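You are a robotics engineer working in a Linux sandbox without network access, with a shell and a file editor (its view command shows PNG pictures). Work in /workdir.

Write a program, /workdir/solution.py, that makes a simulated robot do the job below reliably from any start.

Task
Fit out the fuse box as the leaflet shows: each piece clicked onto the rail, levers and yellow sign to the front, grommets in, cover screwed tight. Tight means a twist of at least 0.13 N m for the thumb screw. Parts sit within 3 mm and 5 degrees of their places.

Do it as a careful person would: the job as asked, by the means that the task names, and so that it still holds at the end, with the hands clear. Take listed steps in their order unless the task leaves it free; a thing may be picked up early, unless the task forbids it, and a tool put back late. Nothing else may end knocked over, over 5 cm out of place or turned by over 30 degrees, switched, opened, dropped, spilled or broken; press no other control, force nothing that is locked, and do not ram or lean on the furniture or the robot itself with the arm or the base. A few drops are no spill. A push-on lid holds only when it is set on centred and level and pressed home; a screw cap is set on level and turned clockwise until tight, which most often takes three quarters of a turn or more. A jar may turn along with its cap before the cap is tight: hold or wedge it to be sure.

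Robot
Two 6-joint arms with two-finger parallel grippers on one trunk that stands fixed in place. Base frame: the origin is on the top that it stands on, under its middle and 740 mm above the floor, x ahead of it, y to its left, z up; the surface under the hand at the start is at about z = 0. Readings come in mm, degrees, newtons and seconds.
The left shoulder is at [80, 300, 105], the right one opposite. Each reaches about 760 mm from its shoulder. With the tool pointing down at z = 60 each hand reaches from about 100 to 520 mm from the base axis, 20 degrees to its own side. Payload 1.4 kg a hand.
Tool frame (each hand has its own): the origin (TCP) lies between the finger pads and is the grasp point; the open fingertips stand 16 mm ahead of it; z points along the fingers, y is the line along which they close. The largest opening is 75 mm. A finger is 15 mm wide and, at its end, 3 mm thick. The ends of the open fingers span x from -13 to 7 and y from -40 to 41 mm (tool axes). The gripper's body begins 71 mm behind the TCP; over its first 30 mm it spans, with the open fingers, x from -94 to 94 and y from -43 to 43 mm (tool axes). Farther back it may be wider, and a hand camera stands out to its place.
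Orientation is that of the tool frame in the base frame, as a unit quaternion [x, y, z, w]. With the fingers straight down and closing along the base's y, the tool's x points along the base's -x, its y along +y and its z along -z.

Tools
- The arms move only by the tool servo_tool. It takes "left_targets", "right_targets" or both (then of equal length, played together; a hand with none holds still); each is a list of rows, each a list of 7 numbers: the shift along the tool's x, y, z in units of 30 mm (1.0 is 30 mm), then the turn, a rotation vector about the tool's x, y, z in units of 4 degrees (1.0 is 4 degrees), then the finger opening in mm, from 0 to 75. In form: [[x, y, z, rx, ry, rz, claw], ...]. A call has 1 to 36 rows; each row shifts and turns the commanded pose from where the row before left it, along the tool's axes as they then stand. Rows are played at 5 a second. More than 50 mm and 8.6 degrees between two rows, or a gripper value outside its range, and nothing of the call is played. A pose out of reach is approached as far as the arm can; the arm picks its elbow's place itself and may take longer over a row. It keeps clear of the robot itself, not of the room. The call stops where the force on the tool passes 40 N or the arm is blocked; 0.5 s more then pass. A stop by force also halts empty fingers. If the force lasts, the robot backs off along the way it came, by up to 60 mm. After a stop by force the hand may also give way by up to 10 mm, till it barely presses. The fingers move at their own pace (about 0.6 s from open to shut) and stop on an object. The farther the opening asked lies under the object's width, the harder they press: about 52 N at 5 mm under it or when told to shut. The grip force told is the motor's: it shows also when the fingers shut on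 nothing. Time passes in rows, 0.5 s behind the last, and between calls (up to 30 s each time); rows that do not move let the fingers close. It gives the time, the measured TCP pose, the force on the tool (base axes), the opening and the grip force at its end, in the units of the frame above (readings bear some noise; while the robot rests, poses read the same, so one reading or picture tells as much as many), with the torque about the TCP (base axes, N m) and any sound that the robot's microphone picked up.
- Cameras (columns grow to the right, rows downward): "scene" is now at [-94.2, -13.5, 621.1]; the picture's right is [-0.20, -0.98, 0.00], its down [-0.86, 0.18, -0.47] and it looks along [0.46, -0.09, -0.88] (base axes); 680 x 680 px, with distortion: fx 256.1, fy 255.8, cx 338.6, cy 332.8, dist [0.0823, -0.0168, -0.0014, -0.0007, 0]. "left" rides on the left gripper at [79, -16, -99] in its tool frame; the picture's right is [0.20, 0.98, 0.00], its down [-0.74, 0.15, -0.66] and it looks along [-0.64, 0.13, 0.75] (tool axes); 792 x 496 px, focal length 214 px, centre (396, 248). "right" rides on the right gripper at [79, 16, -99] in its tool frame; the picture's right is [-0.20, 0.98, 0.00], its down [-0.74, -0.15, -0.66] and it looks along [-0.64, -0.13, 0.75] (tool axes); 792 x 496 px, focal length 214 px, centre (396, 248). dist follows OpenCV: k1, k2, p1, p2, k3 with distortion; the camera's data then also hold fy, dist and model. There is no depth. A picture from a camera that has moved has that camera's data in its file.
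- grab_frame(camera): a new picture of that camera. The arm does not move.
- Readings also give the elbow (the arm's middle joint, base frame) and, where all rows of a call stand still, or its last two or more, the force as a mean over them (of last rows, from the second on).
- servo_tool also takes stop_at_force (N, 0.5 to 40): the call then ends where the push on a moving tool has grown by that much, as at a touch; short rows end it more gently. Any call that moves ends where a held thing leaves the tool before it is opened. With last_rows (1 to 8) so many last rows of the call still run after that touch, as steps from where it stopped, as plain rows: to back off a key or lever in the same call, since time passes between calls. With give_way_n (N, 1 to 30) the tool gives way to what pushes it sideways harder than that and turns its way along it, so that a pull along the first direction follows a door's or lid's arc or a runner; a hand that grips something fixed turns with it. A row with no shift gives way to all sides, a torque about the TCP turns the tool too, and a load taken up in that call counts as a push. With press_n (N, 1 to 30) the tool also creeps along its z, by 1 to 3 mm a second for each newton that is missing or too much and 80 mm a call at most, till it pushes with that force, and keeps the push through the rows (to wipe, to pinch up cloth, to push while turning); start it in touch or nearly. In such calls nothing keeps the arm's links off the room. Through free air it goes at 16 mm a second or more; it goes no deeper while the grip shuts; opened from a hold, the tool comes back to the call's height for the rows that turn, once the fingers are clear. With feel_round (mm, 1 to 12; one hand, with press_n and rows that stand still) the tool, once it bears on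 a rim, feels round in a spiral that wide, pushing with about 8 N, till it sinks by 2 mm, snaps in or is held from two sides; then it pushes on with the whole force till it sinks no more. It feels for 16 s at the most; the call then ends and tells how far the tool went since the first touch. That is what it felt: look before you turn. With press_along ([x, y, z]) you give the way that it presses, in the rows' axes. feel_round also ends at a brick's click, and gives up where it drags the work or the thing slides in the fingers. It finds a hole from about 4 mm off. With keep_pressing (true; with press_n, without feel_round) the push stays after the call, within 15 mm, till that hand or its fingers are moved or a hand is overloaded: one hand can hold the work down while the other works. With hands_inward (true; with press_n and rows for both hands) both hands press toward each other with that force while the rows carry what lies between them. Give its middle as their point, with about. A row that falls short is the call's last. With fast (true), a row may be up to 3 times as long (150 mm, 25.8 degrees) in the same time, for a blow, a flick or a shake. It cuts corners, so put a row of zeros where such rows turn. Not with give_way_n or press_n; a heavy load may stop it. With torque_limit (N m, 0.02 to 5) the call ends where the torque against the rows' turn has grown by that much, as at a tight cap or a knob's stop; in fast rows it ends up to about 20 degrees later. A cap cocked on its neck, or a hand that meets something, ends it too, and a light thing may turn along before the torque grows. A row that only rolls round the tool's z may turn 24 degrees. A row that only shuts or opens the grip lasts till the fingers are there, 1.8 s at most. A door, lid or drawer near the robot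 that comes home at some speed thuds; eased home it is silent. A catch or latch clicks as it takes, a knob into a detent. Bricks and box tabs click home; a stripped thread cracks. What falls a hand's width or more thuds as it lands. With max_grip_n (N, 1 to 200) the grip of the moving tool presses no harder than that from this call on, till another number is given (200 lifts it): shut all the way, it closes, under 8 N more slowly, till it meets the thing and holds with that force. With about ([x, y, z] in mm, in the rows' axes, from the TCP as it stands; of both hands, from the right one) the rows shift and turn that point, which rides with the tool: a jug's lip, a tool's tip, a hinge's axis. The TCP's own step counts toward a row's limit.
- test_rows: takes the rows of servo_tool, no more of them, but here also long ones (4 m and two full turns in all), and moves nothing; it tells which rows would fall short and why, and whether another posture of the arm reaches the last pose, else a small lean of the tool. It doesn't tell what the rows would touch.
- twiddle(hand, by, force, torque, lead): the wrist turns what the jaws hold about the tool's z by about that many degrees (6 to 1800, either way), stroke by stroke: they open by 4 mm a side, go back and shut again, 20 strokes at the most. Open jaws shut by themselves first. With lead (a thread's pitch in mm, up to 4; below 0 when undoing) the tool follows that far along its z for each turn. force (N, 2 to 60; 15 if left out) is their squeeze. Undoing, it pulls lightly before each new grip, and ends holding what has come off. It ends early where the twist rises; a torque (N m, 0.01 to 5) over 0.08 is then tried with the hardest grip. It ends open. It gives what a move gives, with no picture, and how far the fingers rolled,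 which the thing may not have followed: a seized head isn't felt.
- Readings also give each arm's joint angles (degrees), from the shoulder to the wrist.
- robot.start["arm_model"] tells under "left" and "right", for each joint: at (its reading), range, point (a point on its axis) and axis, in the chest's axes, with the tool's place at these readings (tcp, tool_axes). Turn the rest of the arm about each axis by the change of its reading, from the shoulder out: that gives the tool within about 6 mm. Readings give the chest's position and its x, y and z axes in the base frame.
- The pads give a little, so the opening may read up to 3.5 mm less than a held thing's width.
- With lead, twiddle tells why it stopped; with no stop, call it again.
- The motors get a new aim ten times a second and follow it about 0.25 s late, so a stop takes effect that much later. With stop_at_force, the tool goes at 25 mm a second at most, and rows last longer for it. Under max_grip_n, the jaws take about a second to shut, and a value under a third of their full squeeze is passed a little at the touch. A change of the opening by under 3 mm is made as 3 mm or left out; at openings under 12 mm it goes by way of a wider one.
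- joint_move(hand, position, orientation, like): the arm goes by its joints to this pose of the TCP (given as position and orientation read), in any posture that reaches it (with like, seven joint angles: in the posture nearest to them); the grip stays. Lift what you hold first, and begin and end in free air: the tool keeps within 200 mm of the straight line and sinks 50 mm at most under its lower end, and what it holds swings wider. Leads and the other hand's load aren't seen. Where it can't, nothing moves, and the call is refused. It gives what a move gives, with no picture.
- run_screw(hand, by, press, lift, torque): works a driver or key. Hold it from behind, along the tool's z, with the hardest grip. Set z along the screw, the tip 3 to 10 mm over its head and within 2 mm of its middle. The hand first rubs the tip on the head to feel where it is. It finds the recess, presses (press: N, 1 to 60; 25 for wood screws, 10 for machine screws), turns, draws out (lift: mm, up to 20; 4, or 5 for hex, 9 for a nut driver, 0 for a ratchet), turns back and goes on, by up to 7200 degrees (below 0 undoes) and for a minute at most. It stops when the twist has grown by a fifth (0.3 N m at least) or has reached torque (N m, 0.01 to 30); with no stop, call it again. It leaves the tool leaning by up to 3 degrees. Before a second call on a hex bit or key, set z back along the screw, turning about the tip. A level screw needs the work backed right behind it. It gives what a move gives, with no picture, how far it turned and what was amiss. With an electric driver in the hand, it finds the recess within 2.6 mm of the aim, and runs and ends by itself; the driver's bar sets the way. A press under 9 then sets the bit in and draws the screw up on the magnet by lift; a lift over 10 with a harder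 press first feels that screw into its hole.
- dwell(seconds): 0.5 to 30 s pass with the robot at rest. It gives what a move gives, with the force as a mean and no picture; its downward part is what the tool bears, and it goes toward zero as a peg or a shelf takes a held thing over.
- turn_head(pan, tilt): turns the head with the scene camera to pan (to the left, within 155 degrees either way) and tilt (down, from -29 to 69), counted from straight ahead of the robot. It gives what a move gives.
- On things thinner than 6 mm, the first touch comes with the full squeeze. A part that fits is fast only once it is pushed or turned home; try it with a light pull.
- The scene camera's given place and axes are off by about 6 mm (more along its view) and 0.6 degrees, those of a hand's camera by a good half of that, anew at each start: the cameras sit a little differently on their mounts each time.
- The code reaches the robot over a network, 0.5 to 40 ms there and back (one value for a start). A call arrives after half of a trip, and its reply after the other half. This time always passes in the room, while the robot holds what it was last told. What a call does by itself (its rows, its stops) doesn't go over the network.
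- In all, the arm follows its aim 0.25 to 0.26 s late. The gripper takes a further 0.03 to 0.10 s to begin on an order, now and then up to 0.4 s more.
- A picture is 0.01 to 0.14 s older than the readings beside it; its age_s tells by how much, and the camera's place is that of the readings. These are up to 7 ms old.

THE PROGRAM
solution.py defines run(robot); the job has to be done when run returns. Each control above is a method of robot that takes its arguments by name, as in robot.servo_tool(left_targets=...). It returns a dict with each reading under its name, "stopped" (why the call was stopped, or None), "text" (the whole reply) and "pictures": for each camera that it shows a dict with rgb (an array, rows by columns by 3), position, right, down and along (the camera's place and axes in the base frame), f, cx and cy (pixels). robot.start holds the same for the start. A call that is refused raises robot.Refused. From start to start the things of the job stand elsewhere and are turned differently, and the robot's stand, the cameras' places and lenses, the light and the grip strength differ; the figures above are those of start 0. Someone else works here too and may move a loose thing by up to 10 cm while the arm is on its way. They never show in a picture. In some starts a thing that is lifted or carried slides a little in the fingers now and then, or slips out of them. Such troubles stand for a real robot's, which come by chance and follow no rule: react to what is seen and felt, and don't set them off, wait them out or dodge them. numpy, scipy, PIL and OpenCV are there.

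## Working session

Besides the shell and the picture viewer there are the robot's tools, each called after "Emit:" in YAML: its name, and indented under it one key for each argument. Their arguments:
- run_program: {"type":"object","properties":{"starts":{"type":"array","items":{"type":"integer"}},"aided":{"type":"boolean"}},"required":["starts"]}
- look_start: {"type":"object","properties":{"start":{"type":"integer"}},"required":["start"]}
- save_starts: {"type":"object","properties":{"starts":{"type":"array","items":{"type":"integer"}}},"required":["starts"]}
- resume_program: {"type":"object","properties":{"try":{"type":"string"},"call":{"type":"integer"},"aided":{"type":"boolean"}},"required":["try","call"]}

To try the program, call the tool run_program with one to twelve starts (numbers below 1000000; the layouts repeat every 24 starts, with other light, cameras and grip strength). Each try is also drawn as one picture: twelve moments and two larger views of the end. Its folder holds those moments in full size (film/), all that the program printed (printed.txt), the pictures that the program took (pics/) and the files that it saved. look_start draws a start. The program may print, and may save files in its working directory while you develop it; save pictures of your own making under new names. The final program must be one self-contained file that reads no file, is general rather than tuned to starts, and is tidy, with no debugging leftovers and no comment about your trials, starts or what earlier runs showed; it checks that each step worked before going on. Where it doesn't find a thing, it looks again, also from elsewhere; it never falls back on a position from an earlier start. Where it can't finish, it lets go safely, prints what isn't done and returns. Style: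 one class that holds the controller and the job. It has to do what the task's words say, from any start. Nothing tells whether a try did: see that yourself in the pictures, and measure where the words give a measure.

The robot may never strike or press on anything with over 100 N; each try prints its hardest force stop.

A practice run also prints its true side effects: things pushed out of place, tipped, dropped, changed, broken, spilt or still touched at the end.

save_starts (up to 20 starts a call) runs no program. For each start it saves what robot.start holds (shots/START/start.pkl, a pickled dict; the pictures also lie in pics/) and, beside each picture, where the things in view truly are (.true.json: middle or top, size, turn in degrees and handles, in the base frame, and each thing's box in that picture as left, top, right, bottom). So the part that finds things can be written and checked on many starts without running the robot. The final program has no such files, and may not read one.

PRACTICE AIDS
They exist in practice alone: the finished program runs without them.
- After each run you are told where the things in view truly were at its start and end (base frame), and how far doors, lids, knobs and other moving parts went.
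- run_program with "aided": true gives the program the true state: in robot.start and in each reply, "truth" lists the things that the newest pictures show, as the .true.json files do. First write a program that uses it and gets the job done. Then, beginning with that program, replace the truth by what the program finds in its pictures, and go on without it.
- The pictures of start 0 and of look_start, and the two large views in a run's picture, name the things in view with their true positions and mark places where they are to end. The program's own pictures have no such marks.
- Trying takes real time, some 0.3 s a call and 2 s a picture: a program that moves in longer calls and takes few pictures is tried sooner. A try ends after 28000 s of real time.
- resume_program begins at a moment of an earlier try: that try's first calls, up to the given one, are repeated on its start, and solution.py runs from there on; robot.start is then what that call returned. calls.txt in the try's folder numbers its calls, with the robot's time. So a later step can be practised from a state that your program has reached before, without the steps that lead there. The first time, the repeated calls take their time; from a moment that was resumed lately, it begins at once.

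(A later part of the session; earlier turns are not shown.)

```bash
cd /workdir && cat src/2_shapes.py
```

```text
# ---------------------------------------------------------------- shapes

WHITE, BENCH, DARK, BLACK = (.85, .85, .82), (.38, .38, .39), (.2, .2, .2), (.12, .12, .12)
METAL, DULL = (.7, .68, .64), (.31, .31, .32)       # where it mirrors the room, and where the bench
CAPS = {'red isolator': (.69, .29, .25), 'yellow trip switch': (.85, .74, .25),
        'orange cooker trip': (.81, .55, .3), 'purple ring trip': (.51, .37, .57),
        'blue heater trip': (.3, .42, .6), 'black shed trip': (.22, .21, .2),
        'green lighting trip': (.35, .56, .32), 'blanking piece': (.55, .55, .53)}
WIDE = ('red isolator', 'yellow trip switch')
GROMMET, COVER, SCREW = 'cable grommet', 'cover', 'thumb screw'
BOX, LEAFLET, HOLDER, UNKNOWN = 'box', 'leaflet', 'screw holder', 'unknown'
RIM, RAIL_TOP, POST_X, NOTCH_X, WALL_Y = 70.2, 23.5, 132.0, 60.0, 73.5
PLATE, SHOULDER, NOSE, FOOT, NOTCH_Z = 4.0, 44.0, 62.0, 19.6, 43.0
SHANK, NECK, HEAD = 11.0, 19.0, 31.0
BOTH = (-1, 1)
STANDS = shift((-27, 27), 0, 3)     # of the screws in their holder


def disc(x, y, radius, heights, sides=16):
    angles = np.arange(sides) * 2 * np.pi / sides
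    return np.array([(x + radius * np.cos(a), y + radius * np.sin(a), z) for a in angles for z in heights])


def decal(xs, ys, z):
    return grid(xs, ys, (z, z + .05))


def solid(parts, step=3.0):
    """A shape made of convex parts (corners, colour), with points all along its edges."""
    planes, starts, points, along = [], [], [], []
    for corners, _ in parts:
        hull = ConvexHull(corners)
        faces = hull.equations
        starts.append(sum(map(len, planes)))
        planes.append(faces[np.unique(faces.round(4) + 0.0, axis=0, return_index=True)[1]])
        for face, side in zip(*np.nonzero(hull.neighbors > np.arange(len(faces))[:, None])):
            a, b = corners[np.delete(hull.simplices[face], side)]
            length = norm(b - a)
            if faces[face, :3] @ faces[hull.neighbors[face, side], :3] < .999 and length > .9:
                count = max(1, round(length / step))
                points.append(a + (b - a) * (np.arange(count)[:, None] + .5) / count)
                along += [(b - a) / length] * count
    points, corners = np.vstack(points), np.vstack([part[0] for part in parts])
    keep = np.unique((points * 2 + .123).round(), axis=0, return_index=True)[1]
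    middle = (corners.min(0) + corners.max(0)) / 2
    return Record(parts=[part[0] for part in parts], colours=np.array([part[1] for part in parts]),
                  planes=np.vstack(planes), starts=np.array(starts), corners=corners, middle=middle,
                  radius=norm(corners - middle, axis=1).max(), points=points[keep],
                  along=np.array(along)[keep], shiny=np.array([part[1] is METAL for part in parts]))


def finger_parts(hand, width):
    parts = []
    for side, root, end, thick in ((-1, -53.5, -61.4, 24.2), (1, -49.2, -67.9, 22.7)):
        levels = ((14.8, -5.7, 0, 1.85), (-12.6, -28, .4, 6.8), (root, -60, 2.8, thick), (end, -60, 2.8, thick))
        cuts = [grid((back, 7), SIDE[hand] * side * (width / 2 + np.array([inner, outer])), (z,))
                for z, back, inner, outer in levels]
        parts += [(np.vstack(pair), DARK) for pair in zip(cuts, cuts[1:])]
    return parts


def palm_parts(hand, width):
    return [(grid((-92, 9), SIDE[hand] * (width / 2 + np.array([-37, 20])), (-77, -62)), DARK),
            (grid((-90, 5), (-46, 46), (-100, -64)), DARK), (disc(-44, 0, 31, (-165, -90), 12), DARK)]


@functools.lru_cache(maxsize=64)
def gripper(hand, width):
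    """The gripper's shape, with points that stand for it in checks of clearance."""
    parts = finger_parts(hand, width) + palm_parts(hand, width)
    camera = (carry(shift(82, -16 * SIDE[hand], -103) @ turn(Y, -41), grid((-16, 16), (-18, 18), (-22, 8))), DARK)
    stalk = (grid((-20, 70), (-22, 22), (-135, -105)), DARK)
    shape = solid(parts, 50)
    shape.skin = np.vstack([solid(parts[:6], 11).points, solid(parts[6:] + [camera, stalk], 22).points,
                            parts[0][0], parts[3][0], parts[7][0], camera[0]])
    return shape


@functools.lru_cache
def robot_shapes():
    """Generous shapes: the mast with the arms' feet, and the first four links of an arm with the hand."""
    fixed = [np.vstack([disc(0, 0, 30, (0,), 8), disc(-170, 0, 34, (600,), 8)]), disc(0, 0, 58, (0, 25)),
             np.vstack([disc(0, 0, 55, (20,), 8), disc(-22, 0, 52, (110,), 8)])]
    fixed += [grid((x - 40, x + 40), (y - 104, y + 104), (0, 10)) for x, y, _ in BASE.values()]
    limbs = ([disc(5, 0, 46, (0, 135), 8)],
             [grid((-28, 28), (-32, 32), (-30, 230)), grid((-36, 36), (-38, 38), (215, 298))],
             [grid((-36, 80), (-40, 40), (-36, 88)), grid((60, 275), (-30, 30), (28, 90))],
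             [grid((-34, 34), (-38, 38), (-100, 30))])
    hand = [grid((-92, 10), (-58, 58), (-100, -60)), disc(-44, 0, 33, (-170, -90), 8),
            np.vstack([grid((-60, 8), (-62, 62), (-60,)), grid((-7, 8), (-42, 42), (16,))]),
            grid((-20, 100), (-30, 30), (-135, -88))]
    return ([solid([(part, DARK)], 999) for part in fixed],
            *[solid([(part, DARK) for part in parts], 999) for parts in (*limbs, hand)])


def half_width(kind):
    return 17.7 if kind in WIDE else 8.7


def piece_parts(kind):
    """The first part is the coloured cap; the lever is towards -y."""
    half = half_width(kind)
    xs = (-half, half)
    parts = [(grid(xs, (-22.5, 22.5), (52, NOSE)), CAPS[kind]), (grid(xs, (-40.5, 40.5), (4, SHOULDER)), WHITE),
             (grid(xs, (-22.5, 22.5), (SHOULDER - 1, 52)), WHITE)]
    for s in BOTH:
        foot = ((40.5, 0), (40.5, 5), (17.9, 5), (17.9, 1.5), (19.4, 0))
        parts.append((np.array([(x, s * y, z) for x in xs for y, z in foot]), WHITE))
    if kind != 'blanking piece':
        parts += [(grid((4.2 - half, half - 4.2), (-15.7, -9.2), (NOSE, 69.7)),
                   WHITE if kind == 'black shed trip' else BLACK),
                  (decal((2.8 - half, half - 2.8), (-17, 2), NOSE), BLACK)]
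        parts += [(disc(x, 32 * s, 4.2, (SHOULDER, SHOULDER + .05), 10), DARK)
                  for s in BOTH for x in ((-9, 9) if kind in WIDE else (0,))]
    return parts


def box_parts():
    height = (12, RIM)
    parts = [(grid((-165, 165), (-85, 85), (0, 12.4)), (.36, .22, .15)),
             (grid((-149, 149), (-74, 74), (12, 15.2)), (.68, .68, .66)),
             (grid((-150, 150), (-75, -72), height), WHITE), (grid((-150, 150), (72, 75), (12, 46.2)), WHITE),
             (grid((-47.2, 47.2), (72, 75), (44, RIM)), WHITE),
             (grid((-109, 109), (-17.5, 17.5), (RAIL_TOP - 2, RAIL_TOP)), (.52, .49, .34))]
    for s in BOTH:
        parts += [(grid((150 * s, 147 * s), (-75, 75), height), WHITE),
                  (grid((72.8 * s, 150 * s), (72, 75), (44, RIM)), WHITE),
                  (disc(POST_X * s, 0, 7.2, height), WHITE), (disc(POST_X * s, 0, 2.5, (RIM, RIM + .05), 10), BLACK),
                  (grid((100 * s, 106.5 * s), (-20, 20), (RAIL_TOP - 1, 35.2)), (.5, .5, .52))]
    return parts + [(decal((18 * k - 6, 18 * k + 6), (-2.5, 2.5), RAIL_TOP), (.36, .35, .31)) for k in range(-5, 6)]


def cover_parts():
    parts = [(decal((-125, -55), (-66, -38), PLATE), (.9, .8, .2))]
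    for s in BOTH:
        for xs, ys in (((-150, 150), (23.5 * s, 75 * s)), ((100 * s, 150 * s), (-24, 24))):
            parts += [(grid(xs, ys, (0, PLATE - .1)), (.6, .6, .6)), (grid(xs, ys, (PLATE - .1, PLATE)), WHITE)]
        parts += [(grid((-34, 34), (46 * s, 58 * s), (PLATE, 20)), WHITE),
                  (disc(POST_X * s, 0, 3.2, (PLATE, PLATE + .05), 10), DARK)]
    return parts


def grommet_parts():
    flanges = [np.vstack([grid((-17, 17), (2.9 * s, 6.2 * s), (0, 26.4)),
                          grid((-16.3, 16.3), (2.2 * s, 6.8 * s), (.7, 25.7))]) for s in BOTH]
    rubber = (.18, .18, .18)
    return [(flange, rubber) for flange in flanges] + [(grid((-13, 13), (-3, 3), (3, 26.2)), (.06, .06, .06)),
                                                       (decal((-12.9, 12.9), (-2, 2), 26.2), rubber)]


def screw_parts():
    return [(disc(0, 0, 9.3, (NECK, HEAD), 40), METAL), (disc(0, 0, 5, (SHANK, NECK + 1), 24), METAL),
            (disc(0, 0, 2.0, (0, SHANK + 1), 14), METAL)]


def holder_parts():
    grey = (.31, .31, .32)
    return ([(grid((-40, 40), (-13, 13), (0, 14)), grey), (grid((-54, 54), (-8, 8), (0, 2)), grey)]
            + [(disc(48 * s, 0, 3.8, (2, 3), 12), (.65, .63, .6)) for s in BOTH]
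            + [(disc(*stand[:2, 3], 3.0, (14, 14.05), 10), (.05, .05, .05)) for stand in STANDS])


@functools.lru_cache
def loaded_holder(screws):
    return solid(holder_parts() + [(carry(stand, corners), colour) for stand in STANDS[:screws]
                                   for corners, colour in screw_parts()], 2)


def leaflet_parts():
    """A board that leans back on a foot and a strut, cut into strips so that its heights follow the slope."""
    cuts = [grid((-210, 210), (140 * t - 96.5, 140 * t - 93), (265 * t,)) for t in np.linspace(0, 1, 17)]
    strut = np.array([(x, y, z) for x in (-130, 130) for y, z in ((0, 0), (88, 0), (0, 170))])
    return ([(np.vstack(pair), WHITE) for pair in zip(cuts, cuts[1:])]
            + [(grid((-210, 210), (-94, 96.5), (0, 2.5)), WHITE), (strut, WHITE)])


# ---------------------------------------------------------------- grasps

TIP = np.array([0, 0, 15.0])
FINGER = np.array([(7, 16), (-7, 16), (-29, -12), (-61, -50), (7, -50)], float)     # tool x, z


def pinches(site, width, face, barred, leans, cost=0.0):
    """Grasps that close along the y axis of a site in a thing.

    For each lean from the site's -z, and for both ways round, the fingers are set so that
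    they cover most of the face and stay out of what is barred. Both are rectangles
    (x, x, z, z) of the site.
    """
    inner = grid(np.arange(-30, 7, 1.5), np.arange(-10, 15.5, 1.5))
    inner = inner[inner[:, 0] > np.interp(inner[:, 1], FINGER[3:0:-1, 1], FINGER[3:0:-1, 0])]
    edge = np.vstack([np.linspace(a, b, 30) for a, b in zip(FINGER, np.roll(FINGER, -1, 0))])
    xs, zs = np.arange(face[0] - 20, face[1] + 20, .5), np.arange(face[2] - 20, face[3] + 20, .5)
    middle = np.reshape(face, (2, 2)).mean(1)

    def count(points, x0, x1, z0, z1):
        x, z = xs[:, None] + points[:, 0], zs[:, None] + points[:, 1]
        return ((x > x0) & (x < x1)).astype('f4') @ ((z > z0) & (z < z1)).astype('f4').T

    grasps = []
    for lean, way in itertools.product(leans, (0, 180)):
        tool = turn(Y, 180 + lean) @ turn(Z, way)
        plane = tool[np.ix_((X, Z), (X, Z))].T
        area = count(inner @ plane, *face) * 1.5 ** 2
        blocked = sum(count(edge @ plane, *part) for part in barred) > 0
        pad = middle - np.array([-2, 5]) @ plane
        merit = np.where(blocked, -np.inf, area - 12 * np.hypot(xs[:, None] - pad[0], zs - pad[1]))
        i, k = np.unravel_index(merit.argmax(), merit.shape)
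        if area[i, k] > 55:
            grasps.append(Record(pose=site @ shift(xs[i], 0, zs[k]) @ tool, width=width, lean=lean,
                                 cost=cost + 150 / area[i, k], seats=False))
    return grasps


FAR = 500
MIRROR = (np.eye(4), turn(Z, 180))


@functools.lru_cache
def piece_grasps(half):
    grasps = []
    for side in MIRROR:
        across_nose = pinches(side, 45, (-half, half, SHOULDER, NOSE),
                              [(-half - 2, half + 2, -FAR, SHOULDER + 2)] + [(half - 2, FAR, -FAR, NOSE + 3)],
                              (12, 0, -12, -24, -36, -44, -50, -56, -66, -78, -90, -105, -120, -130, -136))
        for grasp in across_nose:
            lever = abs((grasp.pose @ inv(FLANGE) - grasp.pose)[X, 3])
            grasp.seats = side is MIRROR[0] and grasp.lean >= -24 and lever < 85
            grasp.cost += grasp.seats * lever / 40
        grasps += across_nose
        for end in BOTH:
            site = side @ shift(0, 0, SHOULDER / 2) @ turn(X, -90 * end)
            across_end = pinches(site, SHOULDER, (-half, half, 22.5, 40.5),
                                 [(-half - 2, half + 2, -FAR, 25), (half - 2.5, FAR, -FAR, FAR)],
                                 (-46, -54, -70, -90, -110, -126, -134), cost=1.0)
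            grasps += across_end
    return grasps + pinches(turn(Z, 90), 2 * half, (-22.5, 22.5, 40, NOSE), [], (-50, -35, -18, 0, 18, 35, 50), cost=1.0)


def all_round(site, width, face, cost):
    """Grasps on a face from all sides, with the fingers kept short of its far edges."""
    x0, x1, z0, z1 = face
    grasps = []
    for lean in (quarter + more for quarter in range(-180, 180, 90) for more in (0, 22, 40, 50, 68)):
        x, _, z = turn(Y, 180 + lean)[:3, Z]
        beyond = (((x1 - 2, FAR, -FAR, FAR), x), ((-FAR, x0 + 2, -FAR, FAR), -x),
                  ((-FAR, FAR, z1 - 2, FAR), z), ((-FAR, FAR, -FAR, z0 + 2), -z))
        grasps += pinches(site, width, face, [part for part, towards in beyond if towards > .5], (lean,), cost)
    return grasps


def seating(grasps, most):
    for grasp in grasps:
        grasp.seats = abs(grasp.lean) <= most
    return grasps


@functools.lru_cache
def model(kind):
    """Shape of a kind of thing, the poses that it rests in, and its grasps."""
    upright, grasps, lies = [np.eye(4)], [], [(np.eye(4), 180)]
    if kind in CAPS:
        shape, grasps = solid(piece_parts(kind), 2), piece_grasps(half_width(kind))
        rests = upright + [shift(z=half_width(kind)) @ turn(Y, 90 * s) @ shift(z=-31) for s in BOTH]
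        lies = lies + [(rests[1], 360)]
    elif kind == GROMMET:
        shape, middle = solid(grommet_parts(), 1.5), shift(z=13.2)
        rests = upright + [shift(z=height) @ way @ inv(middle) for height, way in (
            (6.8, turn(X, 90)), (6.8, turn(X, -90)), (17, turn(Y, 90)), (17, turn(Y, -90)), (13.2, turn(X, 180)))]
        lies = lies + [(rests[1], 180), (rests[3], 180)]
        grasps = seating(pinches(np.eye(4), 13.5, (-17, 17, 8, 26.4), [(-FAR, FAR, -FAR, 9)],
                                 (-45, -35, -22, -10, 0, 10, 22, 35, 45)), 45)
        grasps += (all_round(middle, 13.5, (-17, 17, -13.2, 13.2), 2)
                   + all_round(middle @ turn(Z, 90), 34, (-6.8, 6.8, -13.2, 13.2), 1)
                   + all_round(middle @ turn(X, 90), 26.4, (-17, 17, -6.8, 6.8), 1))
    elif kind == SCREW:
        shape, rests = solid(screw_parts(), 1.5), [shift(z=9.3) @ turn(Y, 90) @ shift(z=-22), shift(z=3)]
        head = (-7, 7, NECK, HEAD)
        grasps = seating(pinches(np.eye(4), 18.6, head, [(-FAR, FAR, -FAR, 15), (7, FAR, -FAR, NECK)], (0, -15, -30))
                         + pinches(np.eye(4), 18.6, head, [(-FAR, FAR, -FAR, 15), (7.5, FAR, -FAR, FAR)],
                                   (-45, -52, -60, -75, -90, -105, -120, -135)), 60)
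        lies = [(rests[0], 360)]
        for grasp in grasps:
            grasp.cost += 3 * (grasp.lean != 0)
        grasps += pinches(shift(z=HEAD / 2) @ turn(X, 90), HEAD, (-7, 7, -7, 7), [(7, FAR, -FAR, FAR)],
                          (-50, -70, -90, -110, -130), cost=4)
    elif kind == COVER:
        shape, rests = solid(cover_parts(), 4), upright
        for y, x in itertools.product((-52, 52), (-14, 0, 14)):
            grasps += seating(pinches(shift(x, y), 12, (-18, 18, PLATE, 20), [(-FAR, FAR, -FAR, PLATE + 2.5)],
                                      (-30, -15, 0, 15, 30), cost=abs(x) / 14), 30)
    else:
        parts = {BOX: box_parts, HOLDER: holder_parts, LEAFLET: leaflet_parts}[kind]()
        shape, rests = solid(parts, {BOX: 5, HOLDER: 2, LEAFLET: 12}[kind]), upright
    hull = solid([(part, WHITE) for part in shape.parts if np.ptp(part, axis=0).min() > 1], 14)
    return Record(shape=shape, rests=rests, lies=lies, grasps=grasps, skin=np.vstack([hull.points, hull.corners[::2]]))


def levelled(kind, pose):
    """The resting pose next to this one."""
    thing = model(kind)
    up = pose[2, :3]
    rest = max(thing.rests, key=lambda rest: rest[2, 2] * up[2] if kind == SCREW and abs(up[2]) > .7
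               else -abs(rest[2, 2]) if kind == SCREW else rest[2, :3] @ up)
    axis = Z if abs(rest[2, 2]) < .5 else X
    heading = np.degrees(np.arctan2(pose[1, axis], pose[0, axis]) - np.arctan2(rest[1, axis], rest[0, axis]))
    level = turn(Z, heading) @ rest
    return shift(*(carry(pose, thing.shape.middle) - carry(level, thing.shape.middle))[:2]) @ level
```

```bash
cd /workdir && cat src/3_vision.py
```

```text
# ---------------------------------------------------------------- vision

LOOSELY = (8, 8, 1.5, .6, .6, 8)        # how far a thing may be from where it is expected: mm and degrees
ON_BENCH = (5, 5, 1.5, .6, .6, 4)
IN_HAND = (5, 5, .4, .3, .3, 3)
HORIZON = -.45                          # mirrored rays that fall more steeply than this meet the bench


def camera_pose(picture):
    pose = shift(*picture['position'])
    u, _, v = np.linalg.svd(np.stack([picture['right'], picture['down'], picture['along']], 1))
    pose[:3, :3] = u @ v
    return pose


def make_view(picture, pose):
    """A picture freed of distortion, with its camera."""
    focal = np.array([picture['f'], picture.get('fy', picture['f'])], float)
    centre = np.array([picture['cx'], picture['cy']]) - .5
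    image = np.asarray(picture['rgb'], 'f4') / 255
    if np.any(picture.get('dist', 0)):
        matrix = np.array([[focal[0], 0, centre[0]], [0, focal[1], centre[1]], [0, 0, 1]])
        image = cv2.undistort(image, matrix, np.array(picture['dist'], float))
    valid = cv2.erode(image.any(2).astype('u1'), np.ones((11, 11), 'u1')) > 0
    return Record(image=image, valid=valid, pose=pose, focal=focal, centre=centre,
                  size=np.array(image.shape[1::-1]), own=[], slopes={})


def project(view, points):
    local = (points - view.pose[:3, 3]) @ view.pose[:3, :3]
    return local[..., :2] / np.maximum(local[..., 2:], 1e-3) * view.focal + view.centre


def rays(view, pixels):
    flat = (pixels - view.centre) / view.focal
    return unit(np.concatenate([flat, np.ones_like(flat[..., :1])], -1)) @ view.pose[:3, :3].T


def sample(image, pixels):
    """Image values at an array (rows, columns, 2) of places."""
    return cv2.remap(image, pixels.astype('f4'), None, cv2.INTER_LINEAR)


def cast(bodies, origin, directions, margin=0.0):
    """What rays meet first among bodies (shape, pose), grown by a margin, and the bench."""
    count = len(directions)
    hit = Record(depth=np.minimum(origin[2] / np.maximum(-directions[:, 2], 1e-6), 5000),
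                 colour=np.tile(BENCH, (count, 1)), normal=np.zeros((count, 3)),
                 body=np.full(count, -1), part=np.full(count, -1))
    for number, (shape, pose) in enumerate(bodies):
        start, local = carry(inv(pose), origin), directions @ pose[:3, :3]
        towards = shape.middle - start
        reach = local @ towards
        radius = shape.radius + 2 * margin
        near = np.nonzero((towards @ towards - reach ** 2 < radius ** 2) & (reach > -radius))[0]
        for k in np.array_split(near, len(near) // 4000 + 1) if len(near) else ():
            slope = (local[k] @ shape.planes[:, :3].T).astype('f4')
            slope[slope == 0] = 1e-9
            meets = -(shape.planes[:, :3] @ start + shape.planes[:, 3] - margin).astype('f4') / slope
            entering = np.where(slope < 0, meets, -np.inf)
            enter = np.maximum.reduceat(entering, shape.starts, 1)
            leave = np.minimum.reduceat(np.where(slope > 0, meets, np.inf), shape.starts, 1)
            enter[(enter > leave) | (enter < 0)] = np.inf
            first = enter.min(1) < hit.depth[k]
            k, depth, part = k[first], enter[first].min(1), enter[first].argmin(1)
            normal = shape.planes[(entering[first] == depth[:, None]).argmax(1), :3] @ pose[:3, :3].T
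            hit.depth[k], hit.body[k], hit.part[k], hit.normal[k] = depth, number, part, normal
            mirrored = directions[k] - 2 * normal * (directions[k] * normal).sum(1, keepdims=True)
            hit.colour[k] = np.where(shape.shiny[part, None], np.where(mirrored[:, 2:] > HORIZON, METAL, DULL),
                                     shape.colours[part] * (.72 + .28 * np.clip(normal[:, 2:], -.5, 1)))
    return hit


def outline(view, shape, pose, others, every=1):
    """The points of a shape's edges that should show, with the contrast across them."""
    eye = view.pose[:3, 3]
    points = carry(pose, shape.points)
    pixels = project(view, points)
    k = np.nonzero((pixels > 3).all(1) & (pixels < view.size - 4).all(1)
                   & ((points - eye) @ view.pose[:3, 2] > 15))[0][::every]
    points, pixels, along = points[k], pixels[k], shape.along[k] @ pose[:3, :3].T
    sight = unit(points - eye)
    across = np.cross(sight, along)
    aside = unit(across) * .2 / view.focal[0]
    hit = cast([(shape, pose)] + others, eye, np.vstack([sight - aside, sight + aside]))
    depth, body, contrast = hit.depth.reshape(2, -1), hit.body.reshape(2, -1), hit.colour[len(k):] - hit.colour[:len(k)]
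    shows = ((abs(depth.min(0) - norm(points - eye, axis=1)) < 1.5) & (norm(across, axis=1) > .25)
             & (body == 0).any(0) & (norm(contrast, axis=1) > .14))
    normals = unit(project(view, points + along * .1) - pixels)[:, ::-1] * (-1, 1)
    normals *= np.sign(((project(view, points + across * .1) - pixels) * normals).sum(1))[:, None]
    return Record(points=shape.points[k][shows], pixels=pixels[shows], normals=normals[shows], contrast=contrast[shows])


def probe(view, edges, reach):
    """How far along its normal each edge lies in the picture, and how clear it is."""
    steps = np.arange(-reach - 1.5, reach + 1.51, .5)
    line = edges.pixels[:, None] + steps[:, None] * edges.normals[:, None]
    along = edges.normals[:, None, ::-1] * (-1, 1)
    profile = sum(cv2.remap(view.image, (line + a * along).astype('f4'), None, cv2.INTER_CUBIC,
                            borderMode=cv2.BORDER_REPLICATE) for a in (-1, 0, 1)) / 3
    profile = (profile * unit(edges.contrast)[:, None]).sum(2)
    slope = (profile[:, 4:] + profile[:, 3:-1] - profile[:, 1:-3] - profile[:, :-4]) / 2
    before, here, after, steps = slope[:, :-2], slope[:, 1:-1], slope[:, 2:], steps[3:-3]
    merit = np.minimum(here / norm(edges.contrast, axis=1)[:, None], .5) * np.exp(-.8 * (steps / reach) ** 2)
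    merit[(here < before) | (here <= after)] = -1
    best = np.arange(len(merit)), merit.argmax(1)
    offset = steps[best[1]] + .25 * (before - after)[best] / np.minimum((before + after - 2 * here)[best], -1e-6)
    clear = np.where(merit[best] > 0, np.clip((here[best] - .025) / .08, 0, 1), 0)
    return np.where(clear > 0, offset, 0), clear


def slopes(view, blur):
    """Gradients of the picture's log colours, scaled to the height of a step."""
    if blur not in view.slopes:
        smooth = cv2.GaussianBlur(np.log(view.image + .06), (0, 0), blur)
        view.slopes[blur] = [cv2.Sobel(smooth, -1, *way) * np.hypot(blur, 1) * .31 for way in ((1, 0), (0, 1))]
    return view.slopes[blur]


def sweep(view, shape, pose, others, axes, reach, coarse=2.0, most=400):
    """The shift within the xy plane of axes that lays the outline best on the picture's edges."""
    distance = max((carry(pose, shape.middle) - view.pose[:3, 3]) @ view.pose[:3, 2], 60)
    scale = view.focal[0] / distance
    step = max(coarse / scale, reach / 14)
    edges = outline(view, shape, pose, others, max(1, len(shape.points) // most))
    if len(edges.points) < 8:
        return 0.0, pose
    span = np.arange(-(reach // step), reach // step + .5) * step
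    offsets = grid(span, span) @ axes[:3, :2].T
    pixels = project(view, carry(pose, edges.points).astype('f4') + offsets[:, None].astype('f4'))
    by_x, by_y = ((sample(slope, pixels) * unit(edges.contrast).astype('f4')).sum(2) / 1.73
                  for slope in slopes(view, min((1, 1.5, 2.2, 3.2, 4.5), key=lambda b: abs(b - .55 * step * scale))))
    nx, ny = edges.normals.T.astype('f4')
    match = np.clip((by_x * nx + by_y * ny - .5 * abs(by_y * nx - by_x * ny)) / .3, -.3, 1)
    merit = match.sum(1) / (len(nx) + 6) * (1 - .1 * (offsets ** 2).sum(1) / max(reach, 1) ** 2)
    return merit.max(), shift(*offsets[merit.argmax()]) @ pose


def fit(view, shape, prior, others, spread, axes=np.eye(4), start=None, reaches=(5, 3, 2, 2)):
    """The pose that lays a shape's edges on the picture's.

    spread tells how far it may be from the prior, along and about the given axes. The
    result's support is the share of the edges that were found where they should be.
    """
    pivot = shift(*shape.middle)
    pivot[:3, :3] = prior[:3, :3].T @ axes[:3, :3]
    back, belief = inv(pivot), np.diag(np.asarray(spread, float) ** -2)
    pose = prior if start is None else start
    for reach in reaches:
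        edges = outline(view, shape, pose, others)
        if len(edges.points) < 8:
            return Record(pose=pose, support=0.0, count=0, information=belief, pivot=pivot)
        offset, clear = probe(view, edges, reach)
        goal = (edges.pixels * edges.normals).sum(1) + offset
        for _ in range(3):
            nudged = pose @ pivot @ from_vector(np.eye(7, 6, -1) * .02) @ back
            places = (project(view, carry(nudged, edges.points)) * edges.normals).sum(2)
            slope, miss = (places[1:] - places[0]) / .02, goal - places[0]
            weighted = slope * clear / (1 + (4 * miss / reach) ** 2) ** 2 / (reach / 2) ** 2
            information = weighted @ slope.T + belief
            pull = weighted @ miss - belief @ to_vector(back @ inv(prior) @ pose @ pivot)
            pose = pose @ pivot @ from_vector(np.linalg.solve(information, pull)) @ back
    found = clear * (abs(miss) < .8)
    return Record(pose=pose, support=found.mean(), count=found.sum(), information=information, pivot=pivot)


def track(view, shape, prior, others, spread, axes=np.eye(4)):
    """Like fit, but first searches as far as spread allows in the xy plane of the axes."""
    middle, frame = carry(prior, shape.middle), axes.copy()
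    frame[:3, 3] = middle
    step = np.degrees(4 / shape.radius)
    count = min(int(2 * spread[5] / step), 6)
    trials = sorted((sweep(view, shape, frame @ turn(Z, k * step) @ inv(frame) @ prior, others, axes,
                           2 * max(spread[:2])) for k in range(-count, count + 1)), key=lambda trial: -trial[0])
    starts = [prior] + [pose for _, pose in trials[:2]]
    if abs(unit(middle - view.pose[:3, 3]) @ axes[:3, Z]) < .75:
        starts.append(sweep(view, shape, prior, others, view.pose, 2 * max(spread[:2]))[1])
    return max((fit(view, shape, prior, others, spread, axes, start) for start in starts),
               key=lambda result: result.count * result.support)


def patch(view, shape, pose, border=0):
    """Pixels that cover a shape in the picture."""
    corners = project(view, carry(pose, shape.corners))
    low, high = np.clip([corners.min(0) - border, corners.max(0) + border], 0, view.size - 1)
    step = max(1.0, (high - low).max() / 110)
    return grid(np.arange(low[0], high[0] + .1, step), np.arange(low[1], high[1] + .1, step))


def log_colours(view, pixels):
    return np.log(sample(view.image, pixels[None])[0] + .03)


def difference(view, shape, first, second, others):
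    """Evidence, from the colours alone, that a shape has the first pose rather than the second."""
    pixels = patch(view, shape, first)
    a, b = (cast([(shape, pose)] + others, view.pose[:3, 3], rays(view, pixels)) for pose in (first, second))
    change = np.log(a.colour / b.colour)
    both = (norm(change, axis=1) > .5) & (a.body <= 0) & (b.body <= 0)
    if both.sum() < 6:
        return 0.0
    seen, change = log_colours(view, pixels[both]), change[both]
    change -= change.mean(0)
    return float(((seen - seen.mean(0)) * change).sum() / max((change ** 2).sum(), 1e-6) * np.sqrt(both.sum()))


def likeness(view, shape, pose, others):
    """The correlation of a shape's colours, and the bench's round it, with the picture."""
    pixels = patch(view, shape, pose, 5)
    hit = cast([(shape, pose)] + others, view.pose[:3, 3], rays(view, pixels))
    close = cast([(shape, pose)], view.pose[:3, 3], rays(view, pixels), 6).body == 0
    use = close & (hit.body <= 0)
    if (hit.body == 0).sum() < 20:
        return 0.0
    seen, drawn = (colours - colours.mean(0) for colours in (log_colours(view, pixels[use]), np.log(hit.colour[use])))
    return float((seen * drawn).sum() / max(norm(seen) * norm(drawn), 1e-6))


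def cap_kind(view, kind, pose, others):
    """The piece, as wide as this kind, whose cap has the colour that the picture shows; None if it is hidden."""
    shape = model(kind).shape
    pixels = patch(view, shape, pose)
    hit = cast([(shape, pose)] + others, view.pose[:3, 3], rays(view, pixels))
    top = (hit.body == 0) & (hit.normal[:, 2] > .7)
    cap, body = (top & np.isin(hit.part, parts) for parts in ((0,), (1, 2)))
    if min(cap.sum(), body.sum()) < 12:
        return None
    colour = np.median(log_colours(view, pixels[cap]), 0) - np.median(log_colours(view, pixels[body]), 0)
    strengths = np.arange(.7, 1.6, .05)[:, None]
    return min((other for other in CAPS if half_width(other) == half_width(kind)), key=lambda other: norm(
        colour - strengths * np.log((np.array(CAPS[other]) + .03) / (np.array(WHITE) + .03)), axis=1).min())


def search(view, shape, rests, places, yaws, reach, others, keep=3):
    """The best fit of a shape that rests on the bench near one of some places."""
    trials = [sweep(view, shape, shift(*place) @ turn(Z, yaw) @ shift(*-carry(rest, shape.middle)[:2]) @ rest,
                    others, np.eye(4), reach, most=250) for place in places for rest in rests for yaw in yaws]
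    trials.sort(key=lambda trial: -trial[0])
    return max((fit(view, shape, pose, others, LOOSELY, reaches=(7, 5, 3, 2, 2)) for _, pose in trials[:keep]),
               key=lambda result: result.count * result.support)


def in_sight(view, points, bodies, margin=0.0):
    """Which points are in the picture and not hidden by the bodies."""
    eye, pixels = view.pose[:3, 3], project(view, points)
    seen = (pixels > 4).all(1) & (pixels < view.size - 5).all(1) & ((points - eye) @ view.pose[:3, 2] > 15)
    if seen.any():
        seen[seen] = view.valid[tuple(pixels[seen].astype(int).T[::-1])]
        seen[seen] = cast(bodies, eye, unit(points[seen] - eye), margin).depth > norm(points[seen] - eye, axis=1) - 1
    return seen


def colours_at(view, points):
    pixels = project(view, points).astype(int)
    return np.log(view.image[pixels[:, 1], pixels[:, 0]] + .02)


def on_level(view, pixels, height):
    """Where the rays through pixels come down to a height."""
    eye, directions = view.pose[:3, 3], rays(view, pixels)
    return eye + directions * ((eye[2] - height) / np.maximum(-directions[:, 2], 1e-3))[:, None]


def strays(view, bodies, margin):
    """The pixels beside sharp edges that belong to none of the bodies."""
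    fine, coarse = (cv2.GaussianBlur(np.log(view.image + .06), (0, 0), blur) for blur in (.8, 1.8))
    pixels = 2.0 * np.argwhere(((((fine - coarse) ** 2).mean(2) > .05 ** 2) & view.valid)[::2, ::2])[:, ::-1]
    return pixels[cast(bodies, view.pose[:3, 3], rays(view, pixels), margin).body < 0]
```

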